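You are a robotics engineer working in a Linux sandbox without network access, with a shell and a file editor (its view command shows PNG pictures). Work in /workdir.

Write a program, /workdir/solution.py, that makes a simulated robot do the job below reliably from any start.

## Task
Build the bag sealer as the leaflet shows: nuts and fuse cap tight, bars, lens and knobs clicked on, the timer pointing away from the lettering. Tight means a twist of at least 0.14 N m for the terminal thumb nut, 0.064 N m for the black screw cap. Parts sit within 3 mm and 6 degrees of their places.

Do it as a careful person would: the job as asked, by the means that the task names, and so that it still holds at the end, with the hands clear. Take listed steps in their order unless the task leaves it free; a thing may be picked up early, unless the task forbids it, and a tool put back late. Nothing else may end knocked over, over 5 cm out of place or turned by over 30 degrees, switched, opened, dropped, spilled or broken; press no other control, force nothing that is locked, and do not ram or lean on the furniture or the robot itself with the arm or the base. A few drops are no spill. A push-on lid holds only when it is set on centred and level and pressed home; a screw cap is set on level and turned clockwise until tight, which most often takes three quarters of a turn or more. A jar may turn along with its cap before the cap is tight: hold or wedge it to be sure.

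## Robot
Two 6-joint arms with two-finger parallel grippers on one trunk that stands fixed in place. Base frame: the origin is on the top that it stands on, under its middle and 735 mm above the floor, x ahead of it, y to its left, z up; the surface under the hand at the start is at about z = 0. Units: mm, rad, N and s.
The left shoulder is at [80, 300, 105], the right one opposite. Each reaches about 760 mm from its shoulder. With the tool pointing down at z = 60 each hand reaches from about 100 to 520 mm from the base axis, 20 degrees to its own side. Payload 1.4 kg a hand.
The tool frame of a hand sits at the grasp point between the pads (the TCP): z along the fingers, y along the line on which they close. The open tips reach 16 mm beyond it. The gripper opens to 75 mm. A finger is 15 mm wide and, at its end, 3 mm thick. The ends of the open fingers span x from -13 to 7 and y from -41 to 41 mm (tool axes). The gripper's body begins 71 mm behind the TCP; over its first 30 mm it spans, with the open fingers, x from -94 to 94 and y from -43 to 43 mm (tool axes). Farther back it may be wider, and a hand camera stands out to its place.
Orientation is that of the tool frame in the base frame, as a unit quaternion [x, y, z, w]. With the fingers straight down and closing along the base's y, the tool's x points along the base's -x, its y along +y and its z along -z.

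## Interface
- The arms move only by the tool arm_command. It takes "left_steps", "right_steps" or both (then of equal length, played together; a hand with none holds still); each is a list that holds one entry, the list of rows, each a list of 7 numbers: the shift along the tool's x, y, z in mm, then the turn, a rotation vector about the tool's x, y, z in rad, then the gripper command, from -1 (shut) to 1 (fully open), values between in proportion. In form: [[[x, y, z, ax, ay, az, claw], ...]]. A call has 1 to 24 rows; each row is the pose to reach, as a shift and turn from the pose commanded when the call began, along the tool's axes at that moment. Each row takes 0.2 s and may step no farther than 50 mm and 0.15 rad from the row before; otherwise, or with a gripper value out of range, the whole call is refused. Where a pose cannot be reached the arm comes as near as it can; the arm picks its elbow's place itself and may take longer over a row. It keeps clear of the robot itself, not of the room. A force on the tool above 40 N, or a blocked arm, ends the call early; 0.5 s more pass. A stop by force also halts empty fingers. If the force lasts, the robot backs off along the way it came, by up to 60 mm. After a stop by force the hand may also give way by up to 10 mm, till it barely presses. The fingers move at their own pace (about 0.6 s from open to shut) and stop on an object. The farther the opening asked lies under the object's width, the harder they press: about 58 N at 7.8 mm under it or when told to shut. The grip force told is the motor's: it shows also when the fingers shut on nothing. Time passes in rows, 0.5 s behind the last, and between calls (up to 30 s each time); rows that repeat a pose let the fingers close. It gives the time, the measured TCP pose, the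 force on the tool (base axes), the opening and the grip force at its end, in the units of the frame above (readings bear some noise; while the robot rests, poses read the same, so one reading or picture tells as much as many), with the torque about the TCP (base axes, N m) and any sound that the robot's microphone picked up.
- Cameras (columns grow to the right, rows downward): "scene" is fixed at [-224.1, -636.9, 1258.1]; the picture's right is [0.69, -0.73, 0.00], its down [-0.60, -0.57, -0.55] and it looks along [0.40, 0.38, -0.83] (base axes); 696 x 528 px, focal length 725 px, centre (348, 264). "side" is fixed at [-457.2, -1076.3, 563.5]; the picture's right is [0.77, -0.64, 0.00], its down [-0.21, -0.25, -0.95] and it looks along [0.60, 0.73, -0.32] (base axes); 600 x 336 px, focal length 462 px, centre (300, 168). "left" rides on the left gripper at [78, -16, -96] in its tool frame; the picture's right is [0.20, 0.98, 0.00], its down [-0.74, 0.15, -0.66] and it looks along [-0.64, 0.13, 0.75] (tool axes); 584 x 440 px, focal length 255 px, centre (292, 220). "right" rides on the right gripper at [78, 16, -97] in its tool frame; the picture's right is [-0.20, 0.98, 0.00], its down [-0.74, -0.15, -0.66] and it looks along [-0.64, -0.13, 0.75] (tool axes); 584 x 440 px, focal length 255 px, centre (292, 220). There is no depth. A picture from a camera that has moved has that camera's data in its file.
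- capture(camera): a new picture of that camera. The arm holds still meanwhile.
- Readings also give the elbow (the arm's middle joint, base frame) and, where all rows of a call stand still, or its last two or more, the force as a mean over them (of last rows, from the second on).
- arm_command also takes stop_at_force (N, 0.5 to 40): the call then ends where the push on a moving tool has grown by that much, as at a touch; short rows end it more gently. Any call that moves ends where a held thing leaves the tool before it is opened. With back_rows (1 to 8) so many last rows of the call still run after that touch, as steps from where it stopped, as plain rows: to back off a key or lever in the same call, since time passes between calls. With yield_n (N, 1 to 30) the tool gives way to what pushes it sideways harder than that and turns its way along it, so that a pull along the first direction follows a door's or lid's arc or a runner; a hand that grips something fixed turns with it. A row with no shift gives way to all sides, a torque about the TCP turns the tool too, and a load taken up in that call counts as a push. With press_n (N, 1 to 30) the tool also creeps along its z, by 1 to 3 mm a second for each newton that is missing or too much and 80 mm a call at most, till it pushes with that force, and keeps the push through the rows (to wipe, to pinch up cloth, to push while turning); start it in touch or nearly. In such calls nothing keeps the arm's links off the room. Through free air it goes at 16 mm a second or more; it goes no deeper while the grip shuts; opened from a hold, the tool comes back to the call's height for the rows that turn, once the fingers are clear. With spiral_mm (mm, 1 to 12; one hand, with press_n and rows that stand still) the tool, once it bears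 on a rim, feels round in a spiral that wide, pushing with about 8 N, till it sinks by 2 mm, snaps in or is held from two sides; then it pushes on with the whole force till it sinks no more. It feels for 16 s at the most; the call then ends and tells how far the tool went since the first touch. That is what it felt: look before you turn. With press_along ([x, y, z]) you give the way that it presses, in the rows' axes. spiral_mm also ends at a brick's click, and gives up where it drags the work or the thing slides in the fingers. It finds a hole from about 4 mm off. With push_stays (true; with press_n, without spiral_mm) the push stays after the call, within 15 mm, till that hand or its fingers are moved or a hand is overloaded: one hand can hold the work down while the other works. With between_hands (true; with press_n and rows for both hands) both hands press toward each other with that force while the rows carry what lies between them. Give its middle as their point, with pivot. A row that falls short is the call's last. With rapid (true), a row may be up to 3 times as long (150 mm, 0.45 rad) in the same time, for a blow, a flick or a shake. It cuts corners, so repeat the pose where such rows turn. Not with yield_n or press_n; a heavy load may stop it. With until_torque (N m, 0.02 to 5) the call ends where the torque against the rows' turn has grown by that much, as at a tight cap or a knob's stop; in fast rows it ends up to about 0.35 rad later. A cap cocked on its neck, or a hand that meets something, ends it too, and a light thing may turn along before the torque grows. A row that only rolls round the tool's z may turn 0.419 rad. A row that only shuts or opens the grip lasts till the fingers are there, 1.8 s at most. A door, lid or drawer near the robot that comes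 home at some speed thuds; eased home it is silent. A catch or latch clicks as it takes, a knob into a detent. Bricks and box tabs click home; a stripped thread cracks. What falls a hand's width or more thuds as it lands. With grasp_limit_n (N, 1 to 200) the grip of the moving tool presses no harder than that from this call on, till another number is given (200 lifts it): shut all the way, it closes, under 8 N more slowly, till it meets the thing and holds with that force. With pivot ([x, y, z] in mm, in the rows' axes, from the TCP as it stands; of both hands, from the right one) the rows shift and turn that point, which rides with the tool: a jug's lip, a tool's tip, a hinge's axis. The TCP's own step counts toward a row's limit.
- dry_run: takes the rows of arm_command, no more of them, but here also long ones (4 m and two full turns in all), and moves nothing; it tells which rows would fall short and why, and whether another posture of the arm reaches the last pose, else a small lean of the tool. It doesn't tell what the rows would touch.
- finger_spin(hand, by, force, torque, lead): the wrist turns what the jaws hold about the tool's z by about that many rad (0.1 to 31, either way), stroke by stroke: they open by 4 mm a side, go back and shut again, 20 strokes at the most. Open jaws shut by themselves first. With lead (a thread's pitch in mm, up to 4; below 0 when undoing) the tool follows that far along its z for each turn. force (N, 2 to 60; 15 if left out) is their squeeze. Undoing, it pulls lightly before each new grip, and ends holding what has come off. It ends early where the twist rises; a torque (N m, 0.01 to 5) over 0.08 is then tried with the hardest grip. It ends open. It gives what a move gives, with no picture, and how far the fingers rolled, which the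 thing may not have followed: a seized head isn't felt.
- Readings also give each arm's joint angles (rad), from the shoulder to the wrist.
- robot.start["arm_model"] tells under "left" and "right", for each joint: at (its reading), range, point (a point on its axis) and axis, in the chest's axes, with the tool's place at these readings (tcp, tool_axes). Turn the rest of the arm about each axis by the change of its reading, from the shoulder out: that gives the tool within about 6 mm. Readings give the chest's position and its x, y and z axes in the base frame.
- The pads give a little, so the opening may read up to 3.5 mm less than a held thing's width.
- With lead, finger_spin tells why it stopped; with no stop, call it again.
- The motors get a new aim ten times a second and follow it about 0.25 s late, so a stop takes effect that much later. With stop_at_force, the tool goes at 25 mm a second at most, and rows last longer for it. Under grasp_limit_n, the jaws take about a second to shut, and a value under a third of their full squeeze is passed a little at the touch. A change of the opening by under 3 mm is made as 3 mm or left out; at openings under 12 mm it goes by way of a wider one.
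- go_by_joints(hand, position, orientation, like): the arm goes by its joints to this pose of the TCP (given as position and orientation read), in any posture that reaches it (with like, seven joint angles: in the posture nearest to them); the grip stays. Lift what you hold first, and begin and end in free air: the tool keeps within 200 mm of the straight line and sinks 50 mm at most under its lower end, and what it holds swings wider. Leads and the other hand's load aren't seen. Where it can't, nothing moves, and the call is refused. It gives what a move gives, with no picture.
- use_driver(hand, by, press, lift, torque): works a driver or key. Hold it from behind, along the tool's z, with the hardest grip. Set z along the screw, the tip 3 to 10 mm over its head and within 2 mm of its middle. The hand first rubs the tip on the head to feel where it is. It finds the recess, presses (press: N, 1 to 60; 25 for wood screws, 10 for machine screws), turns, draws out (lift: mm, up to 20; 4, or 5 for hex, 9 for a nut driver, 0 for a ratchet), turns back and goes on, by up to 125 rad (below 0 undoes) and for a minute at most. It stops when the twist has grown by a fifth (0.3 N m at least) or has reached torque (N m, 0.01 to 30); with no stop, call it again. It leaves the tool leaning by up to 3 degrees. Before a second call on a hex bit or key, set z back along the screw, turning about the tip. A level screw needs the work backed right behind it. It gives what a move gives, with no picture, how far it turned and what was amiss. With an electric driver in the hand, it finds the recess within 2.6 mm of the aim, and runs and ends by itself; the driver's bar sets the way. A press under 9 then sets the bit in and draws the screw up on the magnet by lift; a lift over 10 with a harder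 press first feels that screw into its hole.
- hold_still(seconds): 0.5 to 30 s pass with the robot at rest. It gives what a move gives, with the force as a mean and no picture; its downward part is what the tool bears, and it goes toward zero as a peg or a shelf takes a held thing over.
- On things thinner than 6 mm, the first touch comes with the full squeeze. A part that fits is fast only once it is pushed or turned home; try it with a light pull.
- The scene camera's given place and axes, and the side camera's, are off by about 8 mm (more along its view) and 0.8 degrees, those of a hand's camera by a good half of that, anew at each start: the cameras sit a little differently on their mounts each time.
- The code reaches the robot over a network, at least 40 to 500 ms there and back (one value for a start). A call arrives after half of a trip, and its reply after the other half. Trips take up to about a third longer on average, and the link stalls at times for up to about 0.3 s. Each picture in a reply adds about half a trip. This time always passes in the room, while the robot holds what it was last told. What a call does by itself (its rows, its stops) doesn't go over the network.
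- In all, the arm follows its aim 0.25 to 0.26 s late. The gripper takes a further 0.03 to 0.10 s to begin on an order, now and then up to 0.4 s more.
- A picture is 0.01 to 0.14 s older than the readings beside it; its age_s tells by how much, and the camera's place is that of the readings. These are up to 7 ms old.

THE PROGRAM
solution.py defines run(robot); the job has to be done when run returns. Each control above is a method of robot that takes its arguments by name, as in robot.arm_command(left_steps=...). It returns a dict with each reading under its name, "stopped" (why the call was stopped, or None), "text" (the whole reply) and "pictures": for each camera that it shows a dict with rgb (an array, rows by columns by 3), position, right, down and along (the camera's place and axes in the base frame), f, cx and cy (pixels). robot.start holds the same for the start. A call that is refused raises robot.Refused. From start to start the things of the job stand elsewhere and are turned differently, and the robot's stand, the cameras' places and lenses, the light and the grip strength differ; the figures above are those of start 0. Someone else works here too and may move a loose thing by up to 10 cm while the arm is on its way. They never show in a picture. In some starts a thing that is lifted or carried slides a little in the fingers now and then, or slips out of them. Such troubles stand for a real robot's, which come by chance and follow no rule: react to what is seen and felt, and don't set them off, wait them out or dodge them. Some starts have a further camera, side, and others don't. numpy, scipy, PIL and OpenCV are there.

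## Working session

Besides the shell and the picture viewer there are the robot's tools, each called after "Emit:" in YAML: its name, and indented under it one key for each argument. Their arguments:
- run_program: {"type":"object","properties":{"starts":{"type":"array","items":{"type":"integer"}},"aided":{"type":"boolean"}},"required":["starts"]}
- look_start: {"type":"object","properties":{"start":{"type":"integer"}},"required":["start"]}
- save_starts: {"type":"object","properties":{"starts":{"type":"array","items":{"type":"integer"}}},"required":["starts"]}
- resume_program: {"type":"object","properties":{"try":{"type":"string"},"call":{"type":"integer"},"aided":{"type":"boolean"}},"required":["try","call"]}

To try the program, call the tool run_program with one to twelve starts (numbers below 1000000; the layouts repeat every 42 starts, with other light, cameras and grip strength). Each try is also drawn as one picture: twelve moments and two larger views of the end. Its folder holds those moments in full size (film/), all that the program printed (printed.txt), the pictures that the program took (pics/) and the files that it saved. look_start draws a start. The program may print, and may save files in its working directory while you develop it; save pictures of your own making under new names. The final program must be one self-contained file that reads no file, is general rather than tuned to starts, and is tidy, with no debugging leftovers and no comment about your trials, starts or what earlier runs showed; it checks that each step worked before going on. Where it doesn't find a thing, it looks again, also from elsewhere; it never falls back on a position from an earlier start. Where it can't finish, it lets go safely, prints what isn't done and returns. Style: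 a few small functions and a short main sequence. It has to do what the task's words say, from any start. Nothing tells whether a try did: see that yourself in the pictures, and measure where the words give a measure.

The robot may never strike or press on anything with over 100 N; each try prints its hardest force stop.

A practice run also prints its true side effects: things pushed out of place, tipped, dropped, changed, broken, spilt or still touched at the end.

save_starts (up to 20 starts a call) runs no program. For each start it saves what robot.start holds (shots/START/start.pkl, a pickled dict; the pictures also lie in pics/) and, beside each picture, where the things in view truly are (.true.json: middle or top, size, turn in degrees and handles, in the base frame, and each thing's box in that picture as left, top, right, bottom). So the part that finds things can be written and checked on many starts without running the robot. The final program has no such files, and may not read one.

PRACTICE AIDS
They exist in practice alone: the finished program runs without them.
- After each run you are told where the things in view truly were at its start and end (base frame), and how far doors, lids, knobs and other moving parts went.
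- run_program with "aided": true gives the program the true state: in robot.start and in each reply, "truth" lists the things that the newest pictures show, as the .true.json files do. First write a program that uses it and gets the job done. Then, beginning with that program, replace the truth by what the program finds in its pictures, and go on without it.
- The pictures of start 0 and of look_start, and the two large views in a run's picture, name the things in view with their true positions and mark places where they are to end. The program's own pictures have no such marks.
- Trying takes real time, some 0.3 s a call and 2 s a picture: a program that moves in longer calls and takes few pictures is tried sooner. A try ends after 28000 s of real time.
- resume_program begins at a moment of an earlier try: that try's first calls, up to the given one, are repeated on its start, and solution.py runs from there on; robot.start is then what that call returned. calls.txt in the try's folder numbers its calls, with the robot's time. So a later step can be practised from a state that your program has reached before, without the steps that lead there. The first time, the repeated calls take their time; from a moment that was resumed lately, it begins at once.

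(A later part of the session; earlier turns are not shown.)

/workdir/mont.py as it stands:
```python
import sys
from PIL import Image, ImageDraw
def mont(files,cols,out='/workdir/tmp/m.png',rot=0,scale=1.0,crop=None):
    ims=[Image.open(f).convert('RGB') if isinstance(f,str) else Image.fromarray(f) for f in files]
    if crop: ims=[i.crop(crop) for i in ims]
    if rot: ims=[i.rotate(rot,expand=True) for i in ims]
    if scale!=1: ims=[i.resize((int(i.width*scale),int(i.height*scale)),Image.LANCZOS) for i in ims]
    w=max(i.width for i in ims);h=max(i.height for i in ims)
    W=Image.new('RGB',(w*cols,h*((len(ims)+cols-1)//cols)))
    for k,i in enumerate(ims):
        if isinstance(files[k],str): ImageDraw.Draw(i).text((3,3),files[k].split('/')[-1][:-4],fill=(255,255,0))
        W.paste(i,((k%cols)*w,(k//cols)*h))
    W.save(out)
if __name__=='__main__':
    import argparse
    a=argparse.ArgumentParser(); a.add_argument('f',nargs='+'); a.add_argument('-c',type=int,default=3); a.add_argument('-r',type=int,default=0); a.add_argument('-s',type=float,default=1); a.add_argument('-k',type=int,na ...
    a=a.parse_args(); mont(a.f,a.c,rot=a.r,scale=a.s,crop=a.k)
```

```bash
cd /workdir; mkdir -p src; cat > src/x_core.py <<'E'
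import numpy as np, time, pickle, cv2
from scipy.spatial.transform import Rotation as Rot
DOWN=np.diag([-1.,1,-1])
def rot(v): return cv2.Rodrigues(np.asarray(v,float))[0]
def rvec(R): return Rot.from_matrix(R).as_rotvec()
def ori(pitch=0,yaw=0,roll=0):
    return rot([0,0,np.radians(yaw)])@rot([0,-np.radians(pitch),0])@rot([0,0,np.radians(roll)])@DOWN
LOG=open('log.txt','w')
def log(*a): print(*a,file=LOG,flush=True)
class Arm:
    def __init__(s,robot,side):
        s.r=robot; s.side=side; s.last=robot.start; s.claw=1.0
        m=robot.start['arm_model'][side]; idx=[0,1,3,4,5,6]; chest=np.array(robot.start['chest position'])
        s.at=np.array(m['at'])[idx]; s.rng=np.array(m['range'])[idx]
        s.pt=np.array(m['point'])[idx]+chest; s.ax=np.array(m['axis'])[idx]; s.ax/=np.linalg.norm(s.ax,axis=1)[:,None]
        s.tcp=np.array(m['tcp'])+chest; s.R0=Rot.from_matrix(np.array(m['tool_axes']).T).as_matrix()
        s.cp,s.cR=s.pose()
    def fk(s,q):
        R=np.eye(3); t=np.zeros(3); A=[];P=[]
        for i in range(6):
            A.append(R@s.ax[i]); P.append(R@s.pt[i]+t)
            Ri=rot(s.ax[i]*(q[i]-s.at[i]))
            t=R@(s.pt[i]-Ri@s.pt[i])+t; R=R@Ri
        p=R@s.tcp+t; A=np.array(A)
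        return p,R@s.R0,np.vstack([np.cross(A,p-np.array(P)).T,A.T])
    def ik(s,p,R,q=None):
        q=s.q() if q is None else q.copy()
        for it in range(60):
            p1,R1,J=s.fk(q)
            e=np.r_[(p-p1)/200,rvec(R@R1.T)]
            if np.abs(e).max()<1e-5: return q,np.minimum(q-s.rng[:,0],s.rng[:,1]-q).min()
            J[:3]/=200
            dq=np.linalg.solve(J.T@J+1e-4*np.eye(6),J.T@e); q=q+dq*min(1,0.4/np.abs(dq).max())
        return q,-1
    def q(s): return np.array(s.last[s.side+'_joint angles'])[[0,1,3,4,5,6]]
    def pose(s):
        return np.array(s.last[s.side+'_position']), Rot.from_quat(s.last[s.side+'_orientation']).as_matrix()
    def send(s,poses,**kw):
        for i in range(0,len(poses),24):
            rows=[[*map(float,s.cR.T@(p-s.cp)),*map(float,rvec(s.cR.T@R)),s.claw] for p,R in poses[i:i+24]]
            s.last=s.r.arm_command(**{s.side+'_steps':[rows]},**kw)
            s.cp,s.cR=poses[i:i+24][-1]
            if s.last['stopped'] or 'out of reach' in s.last['text']:
                log('STOP',s.last['stopped'],[l for l in s.last['text'].split('\n') if 'reach' in l]); s.cp,s.cR=s.pose(); return False
        return True
    def go(s,p,R):
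        q0,_=s.ik(s.cp,s.cR); q1,m=s.ik(np.array(p,float),R)
        if m<0.01: log('unreachable',p,m); return False
        n=int(max(1,np.abs(q1-q0).sum()/0.12,np.linalg.norm(p-s.cp)/35))+1
        return s.send([s.fk(q0+(q1-q0)*k/n)[:2] for k in range(1,n+1)])
    def line(s,p,R,step=30,**kw):
        rv=rvec(R@s.cR.T); n=int(max(np.linalg.norm(p-s.cp)/step,np.linalg.norm(rv)/0.12))+1
        return s.send([(s.cp+(p-s.cp)*k/n,rot(rv*k/n)@s.cR) for k in range(1,n+1)],**kw)
    def err(s,p,R):
        p1,R1=s.pose(); return np.r_[p-p1,rvec(R@R1.T)]
    def wrench(s): return np.r_[np.array(s.last[s.side+'_wrist_force'])/1000,s.last[s.side+'_wrist_torque']]
E
cat > src/e1.py <<'E'
def run(robot):
    rng=np.random.default_rng(0)
    for side,p in (('right',np.array([300.,-100,130])),('left',np.array([380.,300,90]))):
        A=Arm(robot,side); R=ori()
        A.go(p,R)
        J=A.fk(A.q())[2]; Ji=np.linalg.inv(J)
        def off(dq,p=p,R=R):
            d=J@dq; return p+d[:3],rot(d[3:])@R
        E=[]
        for sg in (-1,1,-1,1,-1):
            A.send([off(sg*np.array([1,1,1,-1,1,1])*0.035)]*3); e=Ji@A.err(A.cp,A.cR); E.append(e)
            log(side,sg,np.round(e*1000,1),np.round(J.T@A.wrench(),2))
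        h=np.abs(E[1]+E[3]-E[2]-E[4])/4; log('h',np.round(h*1000,1))
        for name,seq in (('A',[1.25,-1.15,1.05,-.95,.85,-.75,0]),('B',[1.2,1.2,-1.1,-1.1,1,1,-.9,-.9,0]),('C',[1.6,-1.5,1.4,-1.3,1.2,-1.1,1,-.9,.8,-.7,0])):
            for k in range(3):
                t=p+rng.uniform(-8,8,3); out=[]
                for it in range(4):
                    e=A.err(t,R)
                    cp,cR=(t,R) if it==0 else (A.cp+e[:3],rot(e[3:])@A.cR)
                    A.send([off(a*h*np.array([1,1,1,-1,1,1]),cp,cR) for a in seq])
                    e=A.err(t,R); out.append(f'{np.round(e[:3],1)} {np.degrees(np.linalg.norm(e[3:])):.1f}')
                log(name,' | '.join(out))
E
cat src/x_core.py src/e1.py > solution.py
```

```text
(no output)
```

Emit:
run_program:
  starts: [0,5]

```text
start 0: the program ran to its end; ended at 188 s after 84 calls; force stops 0; side effects: none; picture: runs/008_start0/film.png
truly, at the start (base frame, mm): sealer body middle [277.0, -54.0, 53.0], turned -83.0 degrees; white insulator bar middle [352.0, 306.0, 14.0], turned -88.0 degrees; heating strip middle [406.0, 308.0, 17.0], turned -88.0 degrees; brown non-stick cover middle [458.0, 309.0, 16.0], turned -88.0 degrees; return spring middle [175.0, 240.0, 21.0], turned 144.0 degrees; sealer arm middle [443.0, 8.0, 31.0], turned -93.0 degrees; red hinge pin middle [310.0, -449.0, 15.0], turned -159.0 degrees; terminal thumb nut middle [236.0, 310.0, 7.0], turned -8.0 degrees; terminal thumb nut middle [470.0, 391.0, 13.0], turned -90.0 degrees; clamp bar middle [405.0, -320.0, 21.0], turned -90.0 degrees; clamp bar middle [453.0, -320.0, 21.0], turned -90.0 degrees; black push knob middle [422.0, -417.0, 23.0], turned -30.0 degrees; black screw cap middle [371.0,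 -481.0, 11.0], turned -85.0 degrees; orange lamp lens middle [294.0, -335.0, 14.0], turned -166.0 degrees; white timer knob middle [292.0, -382.0, 15.0], turned 78.0 degrees; sealer parts tray middle [374.0, 307.0, 9.0], turned -88.0 degrees
truly, at the end (base frame, mm): sealer body middle [277.0, -54.0, 53.0], turned -83.0 degrees; white insulator bar middle [352.0, 306.0, 14.0], turned -88.0 degrees; heating strip middle [406.0, 308.0, 17.0], turned -88.0 degrees; brown non-stick cover middle [458.0, 309.0, 16.0], turned -88.0 degrees; return spring middle [175.0, 240.0, 21.0], turned 144.0 degrees; sealer arm middle [443.0, 8.0, 31.0], turned -93.0 degrees; red hinge pin middle [310.0, -449.0, 15.0], turned -159.0 degrees; fuse middle [285.0, -290.0, 22.0], turned -90.0 degrees; terminal thumb nut middle [236.0, 310.0, 7.0], turned -8.0 degrees; terminal thumb nut middle [470.0, 391.0, 13.0], turned -90.0 degrees; clamp bar middle [405.0, -320.0, 21.0], turned -90.0 degrees; clamp bar middle [453.0, -320.0, 21.0], turned -90.0 degrees; black push knob middle [422.0, -417.0, 23.0], turned -30.0 degrees; black screw cap middle [371.0, -481.0, 11.0], turned -85.0 degrees; orange lamp lens middle [294.0, -335.0, 14.0], turned -166.0 degrees; white timer knob middle [292.0, -382.0, 15.0], turned 78.0 degrees

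start 5: the program crashed; ended at 121 s after 50 calls; force stops 0; side effects: bs body is still touched; picture: runs/008_start5/film.png
truly, at the start (base frame, mm): sealer body middle [325.0, 133.0, 53.0], turned -91.0 degrees; white insulator bar middle [363.0, 461.0, 14.0], turned -84.0 degrees; heating strip middle [416.0, 467.0, 17.0], turned -84.0 degrees; brown non-stick cover middle [468.0, 472.0, 16.0], turned -84.0 degrees; return spring middle [142.0, 347.0, 21.0], turned 77.0 degrees; sealer arm middle [463.0, 124.0, 31.0], turned -86.0 degrees; red hinge pin middle [333.0, -289.0, 15.0], turned 107.0 degrees; fuse middle [276.0, -127.0, 22.0], turned -93.0 degrees; terminal thumb nut middle [278.0, 496.0, 13.0], turned 95.0 degrees; terminal thumb nut middle [469.0, 388.0, 13.0], turned 29.0 degrees; clamp bar middle [394.0, -163.0, 21.0], turned -93.0 degrees; clamp bar middle [442.0, -165.0, 21.0], turned -93.0 degrees; black push knob middle [425.0, -276.0, 23.0], turned 129.0 degrees; black screw cap middle [253.0, -265.0, 18.0], turned 176.0 degrees; orange lamp lens middle [303.0, -214.0, 14.0], turned -96.0 degrees; white timer knob middle [252.0, -193.0, 15.0], turned -92.0 degrees
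truly, at the end (base frame, mm): sealer body middle [325.0, 133.0, 53.0], turned -91.0 degrees; white insulator bar middle [363.0, 461.0, 14.0], turned -84.0 degrees; heating strip middle [416.0, 467.0, 17.0], turned -84.0 degrees; brown non-stick cover middle [468.0, 472.0, 16.0], turned -84.0 degrees; return spring middle [142.0, 347.0, 21.0], turned 77.0 degrees; sealer arm middle [463.0, 124.0, 31.0], turned -86.0 degrees; red hinge pin middle [333.0, -289.0, 15.0], turned 107.0 degrees; fuse middle [276.0, -127.0, 22.0], turned -93.0 degrees; terminal thumb nut middle [278.0, 496.0, 13.0], turned 95.0 degrees; terminal thumb nut middle [469.0, 388.0, 13.0], turned 29.0 degrees; clamp bar middle [394.0, -163.0, 21.0], turned -93.0 degrees; clamp bar middle [442.0, -165.0, 21.0], turned -93.0 degrees; black push knob middle [425.0, -276.0, 23.0], turned 129.0 degrees; black screw cap middle [253.0, -265.0, 18.0], turned 176.0 degrees; orange lamp lens middle [303.0, -214.0, 14.0], turned -96.0 degrees; white timer knob middle [252.0, -193.0, 15.0], turned -92.0 degrees
Traceback (most recent call last):
  File "solution.py", line 76, in run
    A.send([off(a*h*np.array([1,1,1,-1,1,1]),cp,cR) for a in seq])
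    ~~~~~~^^^^^^^^^^^^^^^^^^^^^^^^^^^^^^^^^^^^^^^^^^^^^^^^^^^^^^^^
  File "solution.py", line 41, in send
    s.last=s.r.arm_command(**{s.side+'_steps':[rows]},**kw)
           ~~~~~~~~~~~~~~~^^^^^^^^^^^^^^^^^^^^^^^^^^^^^^^^^
Refused: row 1 steps farther than a row can; nothing moved
```

```bash
cd /workdir; for d in $(ls -d runs/* | tail -2); do ls -la --time-style=full-iso $d | tail -6 | cut -c30-; cat $d/log.txt; done
```

```text
096 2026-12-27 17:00:45.275271816 +0000 film
704 1970-01-01 00:00:00.000000000 +0000 film.png
517 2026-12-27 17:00:40.207272044 +0000 log.txt
096 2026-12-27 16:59:36.495274905 +0000 pics
  0 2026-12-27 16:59:36.455965978 +0000 printed.txt
303 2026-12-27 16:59:36.186991365 +0000 solution.py
right -1 [ -8.4 -19.1 -17.8   9.1 -13.7 -17.7] [0.   0.93 0.91 0.08 0.11 0.06]
right 1 [  7.2   1.6  17.7 -10.1  12.2  14.6] [-0.09 -0.31 -0.73 -0.37 -0.05 -0.06]
right -1 [-12.5 -17.1  -0.6   1.5 -21.5 -24.4] [0.21 0.91 0.91 0.06 0.02 0.1 ]
right 1 [ -0.4   7.2  19.8 -16.1  11.2   7.1] [-0.2  -0.44 -0.75 -0.26 -0.01 -0.04]
right -1 [ -8.3 -14.5 -21.8  15.1 -18.3 -15.9] [ 0.35  0.57  0.97  0.41 -0.05  0.09]
h [ 6.9 10.1 15.  10.7 15.8 15.5]
A [ 0.1  1.9 -5.5] 0.8 | [ 0.6 -0.7 -0.6] 0.5 | [-0.2 -1.1  3.4] 0.7 | [-0.7 -0.7  4.5] 0.6
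A [-1.5  1.4  8.5] 1.2 | [ 0.4 -0.1  0.3] 0.2 | [ 0.9  0.  -0.4] 0.3 | [ 0.6 -0.6 -2.7] 0.2
A [ 2.3  0.1 -4.4] 0.5 | [-0.4 -0.7  0.4] 0.2 | [-0.6 -0.5  0.9] 0.1 | [-0.8 -0.3  0.9] 0.2
B [ 0.5 -0.9 -2.7] 0.3 | [1.4 0.6 1. ] 0.3 | [0.4 0.1 1.5] 0.1 | [-0.5  0.5 -0.3] 0.3
B [-0.5 -0.5  2.3] 0.5 | [-0.1 -0.4  2.2] 0.4 | [ 0.   0.7 -0.1] 0.3 | [0.9 0.3 0.4] 0.2
B [-0.9  1.7 -1.2] 0.4 | [0.  0.8 3.5] 0.5 | [0.5 0.4 3.3] 0.3 | [-0.4 -1.4 -3.4] 0.3
C [ 0.8 -1.2  1.7] 0.6 | [ 1.6 -0.   2.3] 0.7 | [-0.2  1.4  1.7] 0.5 | [-0.6  0.5  1.2] 0.1
C [-0.2  0.5  1.7] 0.2 | [0.4 1.  0.5] 0.4 | [ 0.2  0.4 -0.1] 0.2 | [-0.3 -0.5 -0. ] 0.2
C [ 3.  -1.  -0.2] 0.4 | [-0.5 -0.6 -1.4] 0.4 | [-2.3  1.4  0.5] 0.3 | [-1.   0.   0.7] 0.3
left -1 [ -1.3 -30.6 -11.4  12.7 -11.5 -14.1] [ 0.11  0.77  0.5  -0.23 -0.02  0.07]
left 1 [ -0.9   0.7  28.9 -18.6  14.1  10.3] [-0.18 -0.4  -0.18  0.21  0.07 -0.12]
left -1 [ -4.  -19.2 -14.6  14.5 -13.3 -19.2] [ 0.07  0.89  0.65 -0.19 -0.01  0.11]
left 1 [  3.6  14.6  15.4 -15.   12.   10.8] [ 0.04 -0.35 -0.01  0.35  0.   -0.11]
left -1 [ -6.8 -26.3 -15.4  16.4 -15.3 -20. ] [-0.22  0.87  0.69 -0.08  0.14  0.04]
h [ 3.4 15.2 18.6 16.1 13.7 15.1]
A [ 0.8 -0.2 -2.7] 0.7 | [-0.4 -0.6 -0.5] 0.2 | [-0.4 -0.8 -0.4] 0.2 | [-0.   0.1  1.2] 0.3
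A [ 1.4 -2.3  3.4] 1.3 | [-0.4 -1.8  2.8] 0.2 | [-0.5  0.2  0.6] 0.3 | [-0.3  0.9  0.3] 0.4
A [0.6 0.9 0.3] 0.2 | [ 0.9 -0.2  0.2] 0.0 | [ 0.9 -0.3  0.2] 0.1 | [-2.1 -0.3 -2.5] 0.6
B [0.7 0.  4. ] 0.9 | [ 0.4  0.7 -2.1] 0.3 | [1.5 0.9 1.9] 0.3 | [-4.4  0.7 -4.9] 1.2
B [ 0.9 -0.7  0.6] 0.4 | [-0.8 -0.3  0.3] 0.2 | [ 0.9 -0.2  1.4] 0.4 | [ 0.2 -0.2  0.6] 0.2
B [-1.  -0.6 -0.6] 0.5 | [ 1.8 -0.4  0.7] 0.3 | [-0.6 -0.5 -1.5] 0.2 | [ 1.5 -0.3  1.5] 0.5
C [ 0.5 -1.5 -1.1] 0.6 | [-1.3  0.8 -0.2] 0.2 | [3.  0.6 3.5] 1.0 | [-2.2  0.7 -0.3] 0.3
C [1.  1.6 4. ] 0.9 | [ 2.7 -1.2  3.1] 0.6 | [-4.3 -0.8 -3.1] 0.9 | [-1.7  0.4 -1.4] 0.4
C [ 3.2  0.  -1.8] 0.2 | [1.8 0.9 1. ] 0.3 | [-1.6  0.2  1.8] 0.1 | [-2.8 -1.5  0.6] 0.4
096 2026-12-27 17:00:29.867272508 +0000 film
881 1970-01-01 00:00:00.000000000 +0000 film.png
749 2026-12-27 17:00:19.235272985 +0000 log.txt
096 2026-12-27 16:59:35.570195252 +0000 pics
835 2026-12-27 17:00:20.495272929 +0000 printed.txt
303 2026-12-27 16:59:35.233592165 +0000 solution.py
right -1 [ -3.  -28.5  -5.3   4.   -9.9 -14. ] [-0.13  0.91  0.5  -0.31  0.14  0.11]
right 1 [  1.8  19.8  19.1 -22.8  12.3  17.3] [-0.04 -0.58 -0.46  0.11 -0.07 -0.07]
right -1 [ -2.6 -20.2  -5.2   3.9  -8.5 -13.7] [ 0.33  0.94  0.5  -0.36 -0.05  0.11]
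right 1 [  4.9  25.3   5.9 -17.1  16.2  14.4] [-0.24 -0.54 -0.48  0.04  0.01 -0.08]
right -1 [ -7.7  -5.8 -22.3   7.2 -11.1 -18.9] [ 0.08  0.74  0.46 -0.22  0.03  0.08]
h [ 4.2 17.8 13.1 12.8 12.  16.1]
A [ 3.2  1.9 -6. ] 0.4 | [-0.8 -0.8  1.5] 0.2 | [-2.2  0.3  1.8] 0.3 | [-0.4 -0.4  2.6] 0.4
A [-0.4  1.7  6.7] 1.2 | [-2.4  0.   1.6] 0.3 | [-0.6 -1.1 -2. ] 0.5 | [ 0.6 -0.3 -1.6] 0.3
A [ 1.5  1.7 -3.1] 0.7 | [-0.5 -0.7  3.8] 0.7 | [-1.3 -0.2  3.7] 0.6 | [-1.5 -0.   2.3] 0.4
B [-0.3 -0.1 -1.3] 0.4 | [0.2 0.6 1. ] 0.4 | [ 0.2 -0.   2.7] 0.4 | [ 0.1 -0.4 -0.3] 0.3
B [ 1.3 -0.8  1.3] 0.0 | [-1.3 -1.  -1.8] 0.4 | [1.2 0.  1.1] 0.4 | [0.8 1.3 2.2] 0.5
B [-1.6 -0.7  0.9] 0.3 | [2.4 1.6 2. ] 0.5 | [ 0.5 -0.6 -0.8] 0.3 | [-1.5 -0.1 -2.8] 0.5
C [1.5 0.6 1.7] 0.9 | [ 0.1 -0.1  1.3] 0.4 | [-1.1 -0.8  1.2] 0.1 | [-0.9  0.1 -0.1] 0.4
C [-1.1  2.1  1. ] 0.4 | [ 1.7 -1.8  0.3] 0.3 | [ 0.8 -0.7 -0. ] 0.4 | [-0.   0.   0.3] 0.0
C [ 1.1 -1.4 -1.1] 0.7 | [1.2 0.4 2.2] 0.6 | [-0.2  0.3 -0.1] 0.3 | [-0.5  0.3 -0.2] 0.3
left -1 [  10.4    1.7  -43.3  -15.4 -145.2   27.5] [-1.73  1.46  3.09  1.61  1.11 -0.26]
left 1 [  50.    67.3   27.4  -86.7 -123.9   80. ] [-3.4  -4.05 -1.73  1.81  1.44 -0.72]
left -1 [  10.1   -3.8  -33.9  -25.  -146.7   15. ] [-1.83  1.22  2.45  1.3   1.18 -0.25]
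left 1 [  53.4   62.9   35.4  -92.1 -116.2   85.5] [-3.45 -4.01 -1.6   1.99  1.49 -0.76]
left -1 [  19.5   -3.5  -31.2  -25.7 -128.8   23.5] [-1.11  1.42  2.27  0.95  0.68 -0.13]
h [18.4 34.4 32.  32.   8.9 31.7]
```

```bash
cd /workdir; cat > src/e1.py <<'E'
def run(robot):
    side,p='right',np.array([330.,-150,135])
    A=Arm(robot,side); R=ori()
    A.go(p,R)
    J=A.fk(A.q())[2]; Ji=np.linalg.inv(J)
    def off(dq,p=p,R=R):
        d=J@dq; return p+d[:3],rot(d[3:])@R
    c=0
    for d in [3]*11+[-3]*22+[3]*22:
        c+=d
        A.send([off(np.array([1,1,1,-1,1,1])*c/1000)]); u=Ji@A.err(A.cp,A.cR)*1000; q=-Ji@A.err(p,R)*1000
        log('%4d'%c,' '.join('%5.1f'%x for x in q),'  u',' '.join('%3.0f'%x for x in u),'  tau',' '.join('%5.2f'%x for x in J.T@A.wrench()))
E
cat src/x_core.py src/e1.py > solution.py
```

```text
(no output)
```

Emit:
run_program:
  starts: [3]

```text
start 3: the program ran to its end; ended at 46 s after 56 calls; force stops 0; side effects: none; picture: runs/009_start3/film.png
truly, at the start (base frame, mm): sealer body middle [315.0, 116.0, 53.0], turned -94.0 degrees; white insulator bar middle [343.0, 435.0, 14.0], turned -90.0 degrees; heating strip middle [397.0, 435.0, 17.0], turned -90.0 degrees; brown non-stick cover middle [449.0, 435.0, 16.0], turned -90.0 degrees; return spring middle [139.0, 406.0, 21.0], turned -42.0 degrees; sealer arm middle [438.0, 95.0, 31.0], turned -95.0 degrees; red hinge pin middle [280.0, -247.0, 15.0], turned 120.0 degrees; fuse middle [285.0, -140.0, 22.0], turned -90.0 degrees; terminal thumb nut middle [228.0, 509.0, 7.0], turned -61.0 degrees; terminal thumb nut middle [341.0, 551.0, 9.0], turned -168.0 degrees; clamp bar middle [392.0, -184.0, 13.0], turned 92.0 degrees; clamp bar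 middle [453.0, -170.0, 21.0], turned -90.0 degrees; black push knob middle [431.0, -278.0, 23.0], turned 92.0 degrees; black screw cap middle [297.0, -185.0, 18.0], turned -122.0 degrees; orange lamp lens middle [285.0, -293.0, 14.0], turned 176.0 degrees; white timer knob middle [340.0, -121.0, 15.0], turned 155.0 degrees
truly, at the end (base frame, mm): sealer body middle [315.0, 116.0, 53.0], turned -94.0 degrees; white insulator bar middle [343.0, 435.0, 14.0], turned -90.0 degrees; heating strip middle [397.0, 435.0, 17.0], turned -90.0 degrees; brown non-stick cover middle [449.0, 435.0, 16.0], turned -90.0 degrees; return spring middle [139.0, 406.0, 21.0], turned -42.0 degrees; sealer arm middle [438.0, 95.0, 31.0], turned -95.0 degrees; red hinge pin middle [280.0, -247.0, 15.0], turned 120.0 degrees; fuse middle [285.0, -140.0, 22.0], turned -90.0 degrees; terminal thumb nut middle [228.0, 509.0, 7.0], turned -61.0 degrees; terminal thumb nut middle [341.0, 551.0, 9.0], turned -168.0 degrees; clamp bar middle [392.0, -184.0, 13.0], turned 92.0 degrees; clamp bar middle [453.0, -170.0, 21.0], turned -90.0 degrees; black push knob middle [431.0, -278.0, 23.0], turned 92.0 degrees; black screw cap middle [297.0, -185.0, 18.0], turned -122.0 degrees; orange lamp lens middle [285.0, -293.0, 14.0], turned 176.0 degrees; white timer knob middle [340.0, -121.0, 15.0], turned 155.0 degrees
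```

```bash
cd /workdir; for d in $(ls -d runs/* | tail -1); do cat $d/log.txt; done
```

```text
   3  -4.2  19.1  -3.0   4.0  -9.1 -12.4   u   7 -16   6  -7  12  15   tau -0.42 -0.52 -2.01 -1.43  0.05  0.03
   6  -1.8  18.4  -1.8   2.4  -6.5  -7.9   u   8 -12   8  -8  13  14   tau -0.08 -0.69 -1.77 -1.06 -0.09  0.05
   9   0.5  19.3   3.4  -1.9  -7.4  -7.7   u   9 -10   6  -7  16  17   tau -0.24 -0.26 -1.40 -1.07  0.07 -0.05
  12   6.0  19.9   4.7  -4.0   1.4   0.0   u   6  -8   7  -8  11  12   tau -0.37 -0.57 -1.81 -1.22  0.08 -0.01
  15   6.4  20.5   4.7  -4.6   1.4   0.4   u   9  -6  10 -10  14  14   tau -0.22 -0.53 -1.11 -0.63 -0.01 -0.01
  18   7.4  19.3   7.1  -9.5   3.1   1.4   u  11  -1  11  -9  15  16   tau -0.30 -0.52 -1.22 -0.69  0.01  0.02
  21  13.4  20.8  12.7 -13.2  10.2   7.6   u   8   0   8  -8  11  13   tau -0.52 -0.68 -1.37 -0.67  0.13 -0.09
  24  16.8  20.6  13.8 -14.2  14.6   9.1   u   7   3  10 -10   9  15   tau -0.27 -0.39 -0.42 -0.05  0.09 -0.10
  27  19.4  19.1  17.0 -19.6  16.3  11.7   u   8   8  10  -8  11  15   tau -0.23 -0.80 -1.13 -0.36  0.02 -0.08
  30  19.3  19.4  17.3 -20.3  16.2  15.6   u  11  11  13 -10  14  14   tau -0.21 -0.51 -0.30  0.19  0.10 -0.13
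  33  25.9  19.4  16.5 -20.5  18.8  16.3   u   7  13  17 -13  14  17   tau -0.50 -0.89 -1.07 -0.22  0.17 -0.11
  30  26.5  20.1  15.7 -19.4  20.6  16.9   u   4  10  14 -11  10  13   tau -0.10 -0.77 -0.63  0.07 -0.05 -0.04
  27  24.8  20.3  15.8 -18.8  18.0  17.2   u   2   7  11  -8   9  10   tau  0.12 -0.20 -0.18  0.02 -0.07 -0.07
  24  23.9  20.1  16.0 -18.8  18.0  16.3   u   0   4   8  -5   6   8   tau -0.17 -0.78 -0.95 -0.22  0.00 -0.07
  21  24.7  20.4  15.6 -17.9  19.8  17.1   u  -4   1   5  -3   1   4   tau -0.32 -0.26 -0.38 -0.12  0.10 -0.05
  18  20.9  18.0  19.6 -20.3  18.0  15.2   u  -3  -0  -2   2   0   3   tau  0.13 -0.02 -0.31 -0.25 -0.10  0.05
  15  20.3  19.2  18.0 -18.1  17.2  14.7   u  -5  -4  -3   3  -2   0   tau  0.29  0.24  0.47  0.21 -0.11 -0.00
  12  19.6  17.4  20.0 -20.9  16.2  14.0   u  -8  -5  -8   9  -4  -2   tau -0.02 -0.01 -0.82 -0.77 -0.03  0.12
   9  19.8  18.9  17.6 -17.4  17.2  14.2   u -11 -10  -9   8  -8  -5   tau  0.09  0.26  0.04 -0.22 -0.06  0.08
   6  11.0  18.6  17.1 -17.5  15.4  13.3   u  -5 -13 -11  12  -9  -7   tau  0.01  0.52  0.16 -0.31  0.02  0.12
   3  10.8  19.4  16.1 -14.6  16.3  13.1   u  -8 -16 -13  12 -13 -10   tau  0.38  0.56  0.57  0.03 -0.17  0.13
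   0  10.2  18.0  17.2 -12.5  15.5  12.5   u -10 -18 -17  12 -15 -13   tau  0.28  0.63  0.31 -0.27 -0.02  0.09
  -3   3.8  19.8  14.4  -8.7  12.0  12.1   u  -7 -23 -17  12 -15 -15   tau -0.02  0.71  0.62 -0.05  0.07  0.03
  -6   3.2  19.8  13.5  -6.9   9.4   9.4   u  -9 -26 -19  13 -15 -15   tau  0.04  1.05  0.55 -0.42  0.08  0.10
  -9   0.1  17.4   7.7  -1.2   8.5   6.2   u  -9 -26 -17  10 -17 -15   tau  0.30  0.91  0.55 -0.31 -0.08  0.10
 -12  -2.1  16.6   7.4  -0.0   4.1   4.0   u -10 -29 -19  12 -16 -16   tau -0.02  0.91  0.70 -0.15  0.14  0.06
 -15  -4.7   9.4   5.4   2.1   3.1  -0.7   u -10 -24 -20  13 -18 -14   tau  0.35  0.80  0.36 -0.36 -0.09  0.12
 -18  -6.7   7.0   3.9   4.4  -0.5  -2.7   u -11 -25 -22  14 -17 -15   tau  0.22  0.86  0.60 -0.24  0.00  0.10
 -21 -10.6   7.1  -1.5   9.8  -4.8  -8.7   u -10 -28 -19  11 -16 -12   tau -0.17  0.88  0.64 -0.19  0.13  0.08
 -24 -11.9   3.2  -2.7  10.4  -4.9  -8.0   u -12 -27 -21  14 -19 -16   tau -0.07  0.80  0.53 -0.22  0.18  0.06
 -27 -17.0  -2.5  -6.6  15.0 -11.2 -13.2   u -10 -25 -20  12 -16 -14   tau  0.26  0.92  0.69 -0.19 -0.01  0.09
 -30 -18.0  -1.3 -21.8  24.4 -11.3 -14.2   u -12 -29  -8   6 -19 -16   tau  0.58  0.84  0.72 -0.07 -0.17  0.13
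 -33 -23.5  -6.1 -18.7  20.9 -17.6 -19.9   u  -9 -27 -14  12 -15 -13   tau  0.04  0.61  0.15 -0.40  0.07  0.08
 -30 -24.6  -4.6 -21.1  22.8 -20.2 -21.1   u  -5 -25  -9   7 -10  -9   tau  0.26  0.66 -0.15 -0.75 -0.07  0.13
 -27 -24.4  -4.4 -21.3  22.9 -20.2 -20.8   u  -3 -23  -6   4  -7  -6   tau -0.19  0.58  0.33 -0.18  0.17  0.05
 -24 -21.1  -3.9 -22.3  22.4 -17.6 -19.5   u  -3 -20  -2   2  -6  -4   tau -0.16  0.26 -0.32 -0.52  0.10  0.05
 -21 -20.1  -3.3 -23.2  22.6 -17.6 -20.4   u  -1 -18   2  -2  -3  -0   tau -0.05  0.11 -0.34 -0.41  0.02  0.07
 -18 -18.9  -6.1 -19.5  19.1 -18.6 -19.3   u   1 -12   1  -1   1   1   tau -0.08 -0.41 -1.57 -1.15 -0.07  0.13
 -15 -17.1  -3.3 -22.3  22.6 -15.8 -17.4   u   2 -12   7  -8   1   2   tau -0.12 -0.27 -0.96 -0.71  0.04 -0.02
 -12 -16.4  -4.9 -20.2  20.3 -15.0 -16.7   u   4  -7   8  -8   3   5   tau -0.05 -0.31 -1.29 -0.90 -0.04  0.08
  -9 -12.4  -4.9 -20.3  20.3 -14.9 -18.7   u   3  -4  11 -11   6  10   tau -0.20 -0.69 -1.26 -0.60 -0.01 -0.02
  -6 -12.2  -3.6 -18.7  17.6 -14.9 -18.5   u   6  -2  13 -12   9  13   tau -0.43 -0.60 -1.44 -0.80  0.10 -0.04
  -3 -11.8  -3.5  -9.0  11.3 -16.6 -20.1   u   9   0   6  -8  14  17   tau -0.39 -0.55 -1.67 -1.09  0.08 -0.03
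   0  -7.6  -2.8  -9.0  11.4 -10.5 -13.8   u   8   3   9 -11  10  14   tau -0.37 -0.33 -0.31  0.01  0.14 -0.11
   3  -7.8  -3.0  -8.4  10.9 -10.5 -14.0   u  11   6  11 -14  13  17   tau -0.15 -0.42 -0.98 -0.55 -0.01 -0.05
   6  -0.3  -3.2  -4.2   4.9  -5.3  -8.4   u   6   9  10 -11  11  14   tau -0.09 -0.80 -1.05 -0.28 -0.05 -0.05
   9   0.8  -3.7  -3.0   3.3  -2.6  -7.2   u   8  13  12 -12  12  16   tau -0.48 -0.65 -0.55  0.08  0.19 -0.20
  12   3.2  -4.0   0.9  -2.2  -1.8  -4.9   u   9  16  11 -10  14  17   tau -0.35 -0.81 -0.92 -0.13  0.11 -0.13
  15   4.3  -4.0   8.1  -6.7  -0.9  -1.7   u  11  19   7  -8  16  17   tau -0.27 -0.68 -0.66 -0.02  0.06 -0.13
  18  11.6   0.8   6.8  -7.8   4.4   1.7   u   6  17  11 -10  14  16   tau -0.19 -0.32  0.17  0.42  0.08 -0.15
  21  13.7   6.8   6.1  -8.7   9.0   3.9   u   7  14  15 -12  12  17   tau -0.12 -0.73 -0.67  0.05 -0.03 -0.11
  24  14.2   5.9  13.3 -15.0   9.0   4.4   u  10  18  11  -9  15  20   tau -0.13 -0.82 -0.72  0.07 -0.04 -0.05
  27  19.8   8.4  14.4 -17.1  16.9  12.2   u   7  19  13 -10  10  15   tau -0.34 -0.63 -0.35  0.23  0.13 -0.10
  30  21.1  14.4  15.7 -17.2  17.9  13.4   u   9  16  14 -13  12  17   tau -0.06 -0.32 -0.38 -0.01  0.03 -0.14
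  33  24.6  14.5  17.8 -21.4  18.7  16.9   u   8  18  15 -12  14  16   tau -0.15 -0.82 -0.67  0.12  0.00 -0.08
```

```bash
cd /workdir
cat > src/e1.py <<'E'
def run(robot):
    A=Arm(robot,'right'); B=Arm(robot,'left')
    def shot(A,p,R):
        if A.go(np.array(p,float),R):
            A.send([(A.cp,A.cR)]*2); c=robot.capture(camera=A.side); log(p,c.get('taken'))
    shot(A,[340,-300,150],ori())
    for p,o in [([340,-170,135],ori()),([335,-120,115],ori()),([330,-60,115],ori()),([320,0,115],ori()),([310,50,115],ori(0,0,0)),([270,50,115],ori(0,0,0)),([270,-30,115],ori(0,0,0)),([280,-150,110],ori(0,0,0)),
                ([280,-150,110],ori(0,0,60)),([280,-130,110],ori(0,0,90)),([275,-50,110],ori(0,0,90)),([265,20,115],ori(0,0,90)),([265,40,125],ori(0,0,110)),([280,-50,115],ori(0,0,120)),([300,-200,115],ori(0,0,-70)),([280,-100,115],ori(0,0,-60)),
                ([230,-120,100],ori(30,0,0)),([220,-20,100],ori(30,0,0)),([220,60,110],ori(30,20,0)),([330,-60,200],ori(15,0,0)),([380,-100,110],ori(0,0,0)),([420,-20,110],ori(10,20,0)),([410,90,120],ori(25,40,0)),([400,-250,130],ori(5,0,0)),
                ([320,-300,75],ori()),([330,-380,75],ori()),([340,-440,75],ori()),([420,-400,75],ori()),([430,-310,75],ori()),([260,-300,55],ori(20)),([260,-400,55],ori(20))]:
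        shot(A,p,o)
    for p,o in [([400,300,80],ori()),([450,310,70],ori()),([400,380,70],ori()),([340,300,80],ori()),([270,300,70],ori()),([210,250,90],ori()),([400,250,70],ori(0,0,-80)),([400,330,70],ori(0,0,-80)),([420,200,140],ori(10)),([440,160,90],ori(5,0,0)),([440,120,90],ori(5,0,-70)),([440,20,90],ori(10,-30,-30)),([330,130,160],ori(5,0,0)),([290,100,150],ori(0,0,-80))]:
        shot(B,p,o)
E
cat src/x_core.py src/e1.py > solution.py
```

```text
(no output)
```

Emit:
run_program:
  starts: [0]

```text
start 0: the program ran to its end; ended at 163 s after 130 calls; force stops 0; side effects: none; picture: runs/010_start0/film.png
truly, at the start (base frame, mm): sealer body middle [277.0, -54.0, 53.0], turned -83.0 degrees; white insulator bar middle [352.0, 306.0, 14.0], turned -88.0 degrees; heating strip middle [406.0, 308.0, 17.0], turned -88.0 degrees; brown non-stick cover middle [458.0, 309.0, 16.0], turned -88.0 degrees; return spring middle [175.0, 240.0, 21.0], turned 144.0 degrees; sealer arm middle [443.0, 8.0, 31.0], turned -93.0 degrees; red hinge pin middle [310.0, -449.0, 15.0], turned -159.0 degrees; terminal thumb nut middle [236.0, 310.0, 7.0], turned -8.0 degrees; terminal thumb nut middle [470.0, 391.0, 13.0], turned -90.0 degrees; clamp bar middle [405.0, -320.0, 21.0], turned -90.0 degrees; clamp bar middle [453.0, -320.0, 21.0], turned -90.0 degrees; black push knob middle [422.0, -417.0, 23.0], turned -30.0 degrees; black screw cap middle [371.0, -481.0, 11.0], turned -85.0 degrees; orange lamp lens middle [294.0, -335.0, 14.0], turned -166.0 degrees; white timer knob middle [292.0, -382.0, 15.0], turned 78.0 degrees; sealer parts tray middle [374.0, 307.0, 9.0], turned -88.0 degrees
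truly, at the end (base frame, mm): sealer body middle [277.0, -54.0, 53.0], turned -83.0 degrees; white insulator bar middle [352.0, 306.0, 14.0], turned -88.0 degrees; heating strip middle [406.0, 308.0, 17.0], turned -88.0 degrees; brown non-stick cover middle [458.0, 309.0, 16.0], turned -88.0 degrees; return spring middle [175.0, 240.0, 21.0], turned 144.0 degrees; sealer arm middle [443.0, 8.0, 31.0], turned -93.0 degrees; red hinge pin middle [310.0, -449.0, 15.0], turned -159.0 degrees; fuse middle [285.0, -290.0, 22.0], turned -90.0 degrees; terminal thumb nut middle [236.0, 310.0, 7.0], turned -8.0 degrees; clamp bar middle [405.0, -320.0, 21.0], turned -90.0 degrees; clamp bar middle [453.0, -320.0, 21.0], turned -90.0 degrees; black push knob middle [422.0, -417.0, 23.0], turned -30.0 degrees; black screw cap middle [371.0, -481.0, 11.0], turned -85.0 degrees; orange lamp lens middle [294.0, -335.0, 14.0], turned -166.0 degrees; white timer knob middle [292.0, -382.0, 15.0], turned 78.0 degrees; sealer fittings tray middle [365.0, -355.0, 9.0], turned -90.0 degrees
```

```bash
cd /workdir; d=$(ls -d runs/* | tail -1); grep -v '^\[' $d/log.txt; ls $d/pics/*.png | xargs -n1 basename | tr '\n' ' '; python3 mont.py -r 180 $(ls $d/pics/*right.png | sed -n '3,14p') -c 4 -k 0 0 584 330 -s 0.85
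```

```text
unreachable [310.  50. 115.] -0.08868479068552171
unreachable [265.  40. 125.] 0.008317029680297905
unreachable [ 300. -200.  115.] -2.775826822355333
000_left.png 000_right.png 000_scene.png 000_side.png 003_right.png 007_right.png 010_right.png 014_right.png 017_right.png 021_right.png 024_right.png 028_right.png 031_right.png 035_right.png 038_right.png 042_right.png 046_right.png 051_right.png 055_right.png 058_right.png 062_right.png 066_right.png 069_right.png 073_right.png 076_right.png 080_right.png 083_right.png 087_right.png 090_right.png 094_right.png 097_right.png 101_right.png 104_right.png 108_left.png 111_left.png 115_left.png 118_left.png 122_left.png 125_left.png 129_left.png 132_left.png 136_left.png 139_left.png 143_left.png 146_left.png 150_left.png 153_left.png 
```

View /workdir/tmp/m.png

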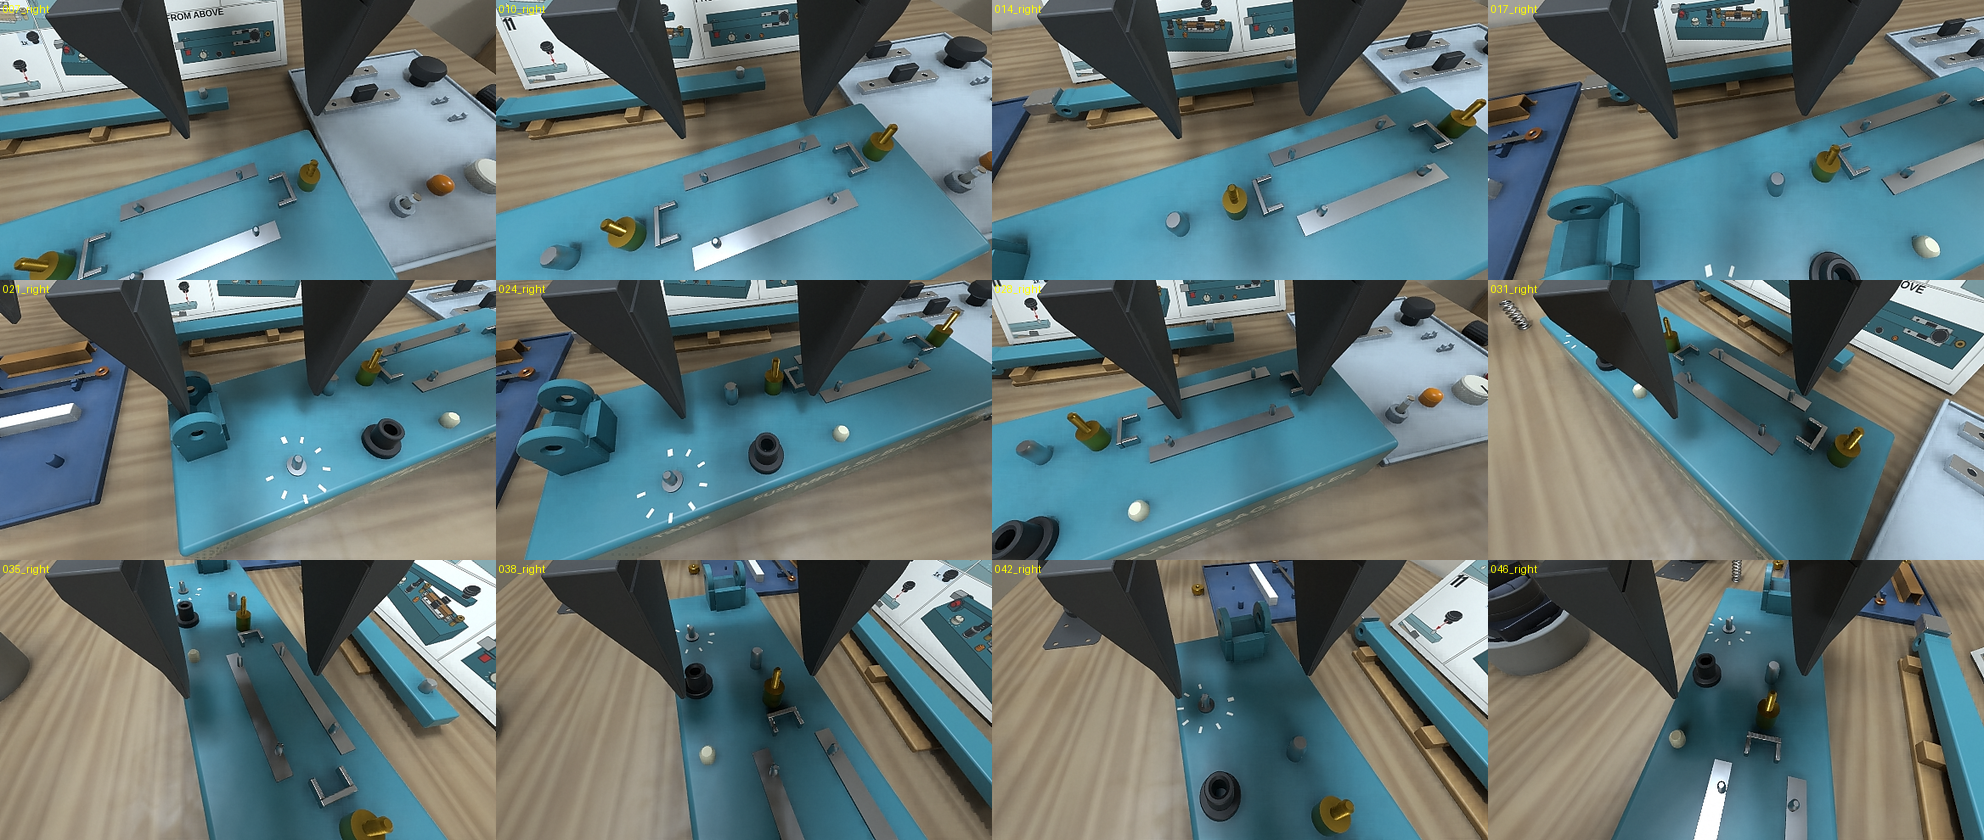

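```bash
cd /workdir; d=runs/010_start0/pics; python3 mont.py -r 180 $d/083_right.png $d/087_right.png $d/090_right.png $d/094_right.png $d/101_right.png $d/104_right.png $d/111_left.png $d/122_left.png $d/129_left.png $d/139_left.png $d/143_left.png $d/146_left.png -c 3 -k 0 0 584 270 -s 1.15
```

```text
(no output)
```

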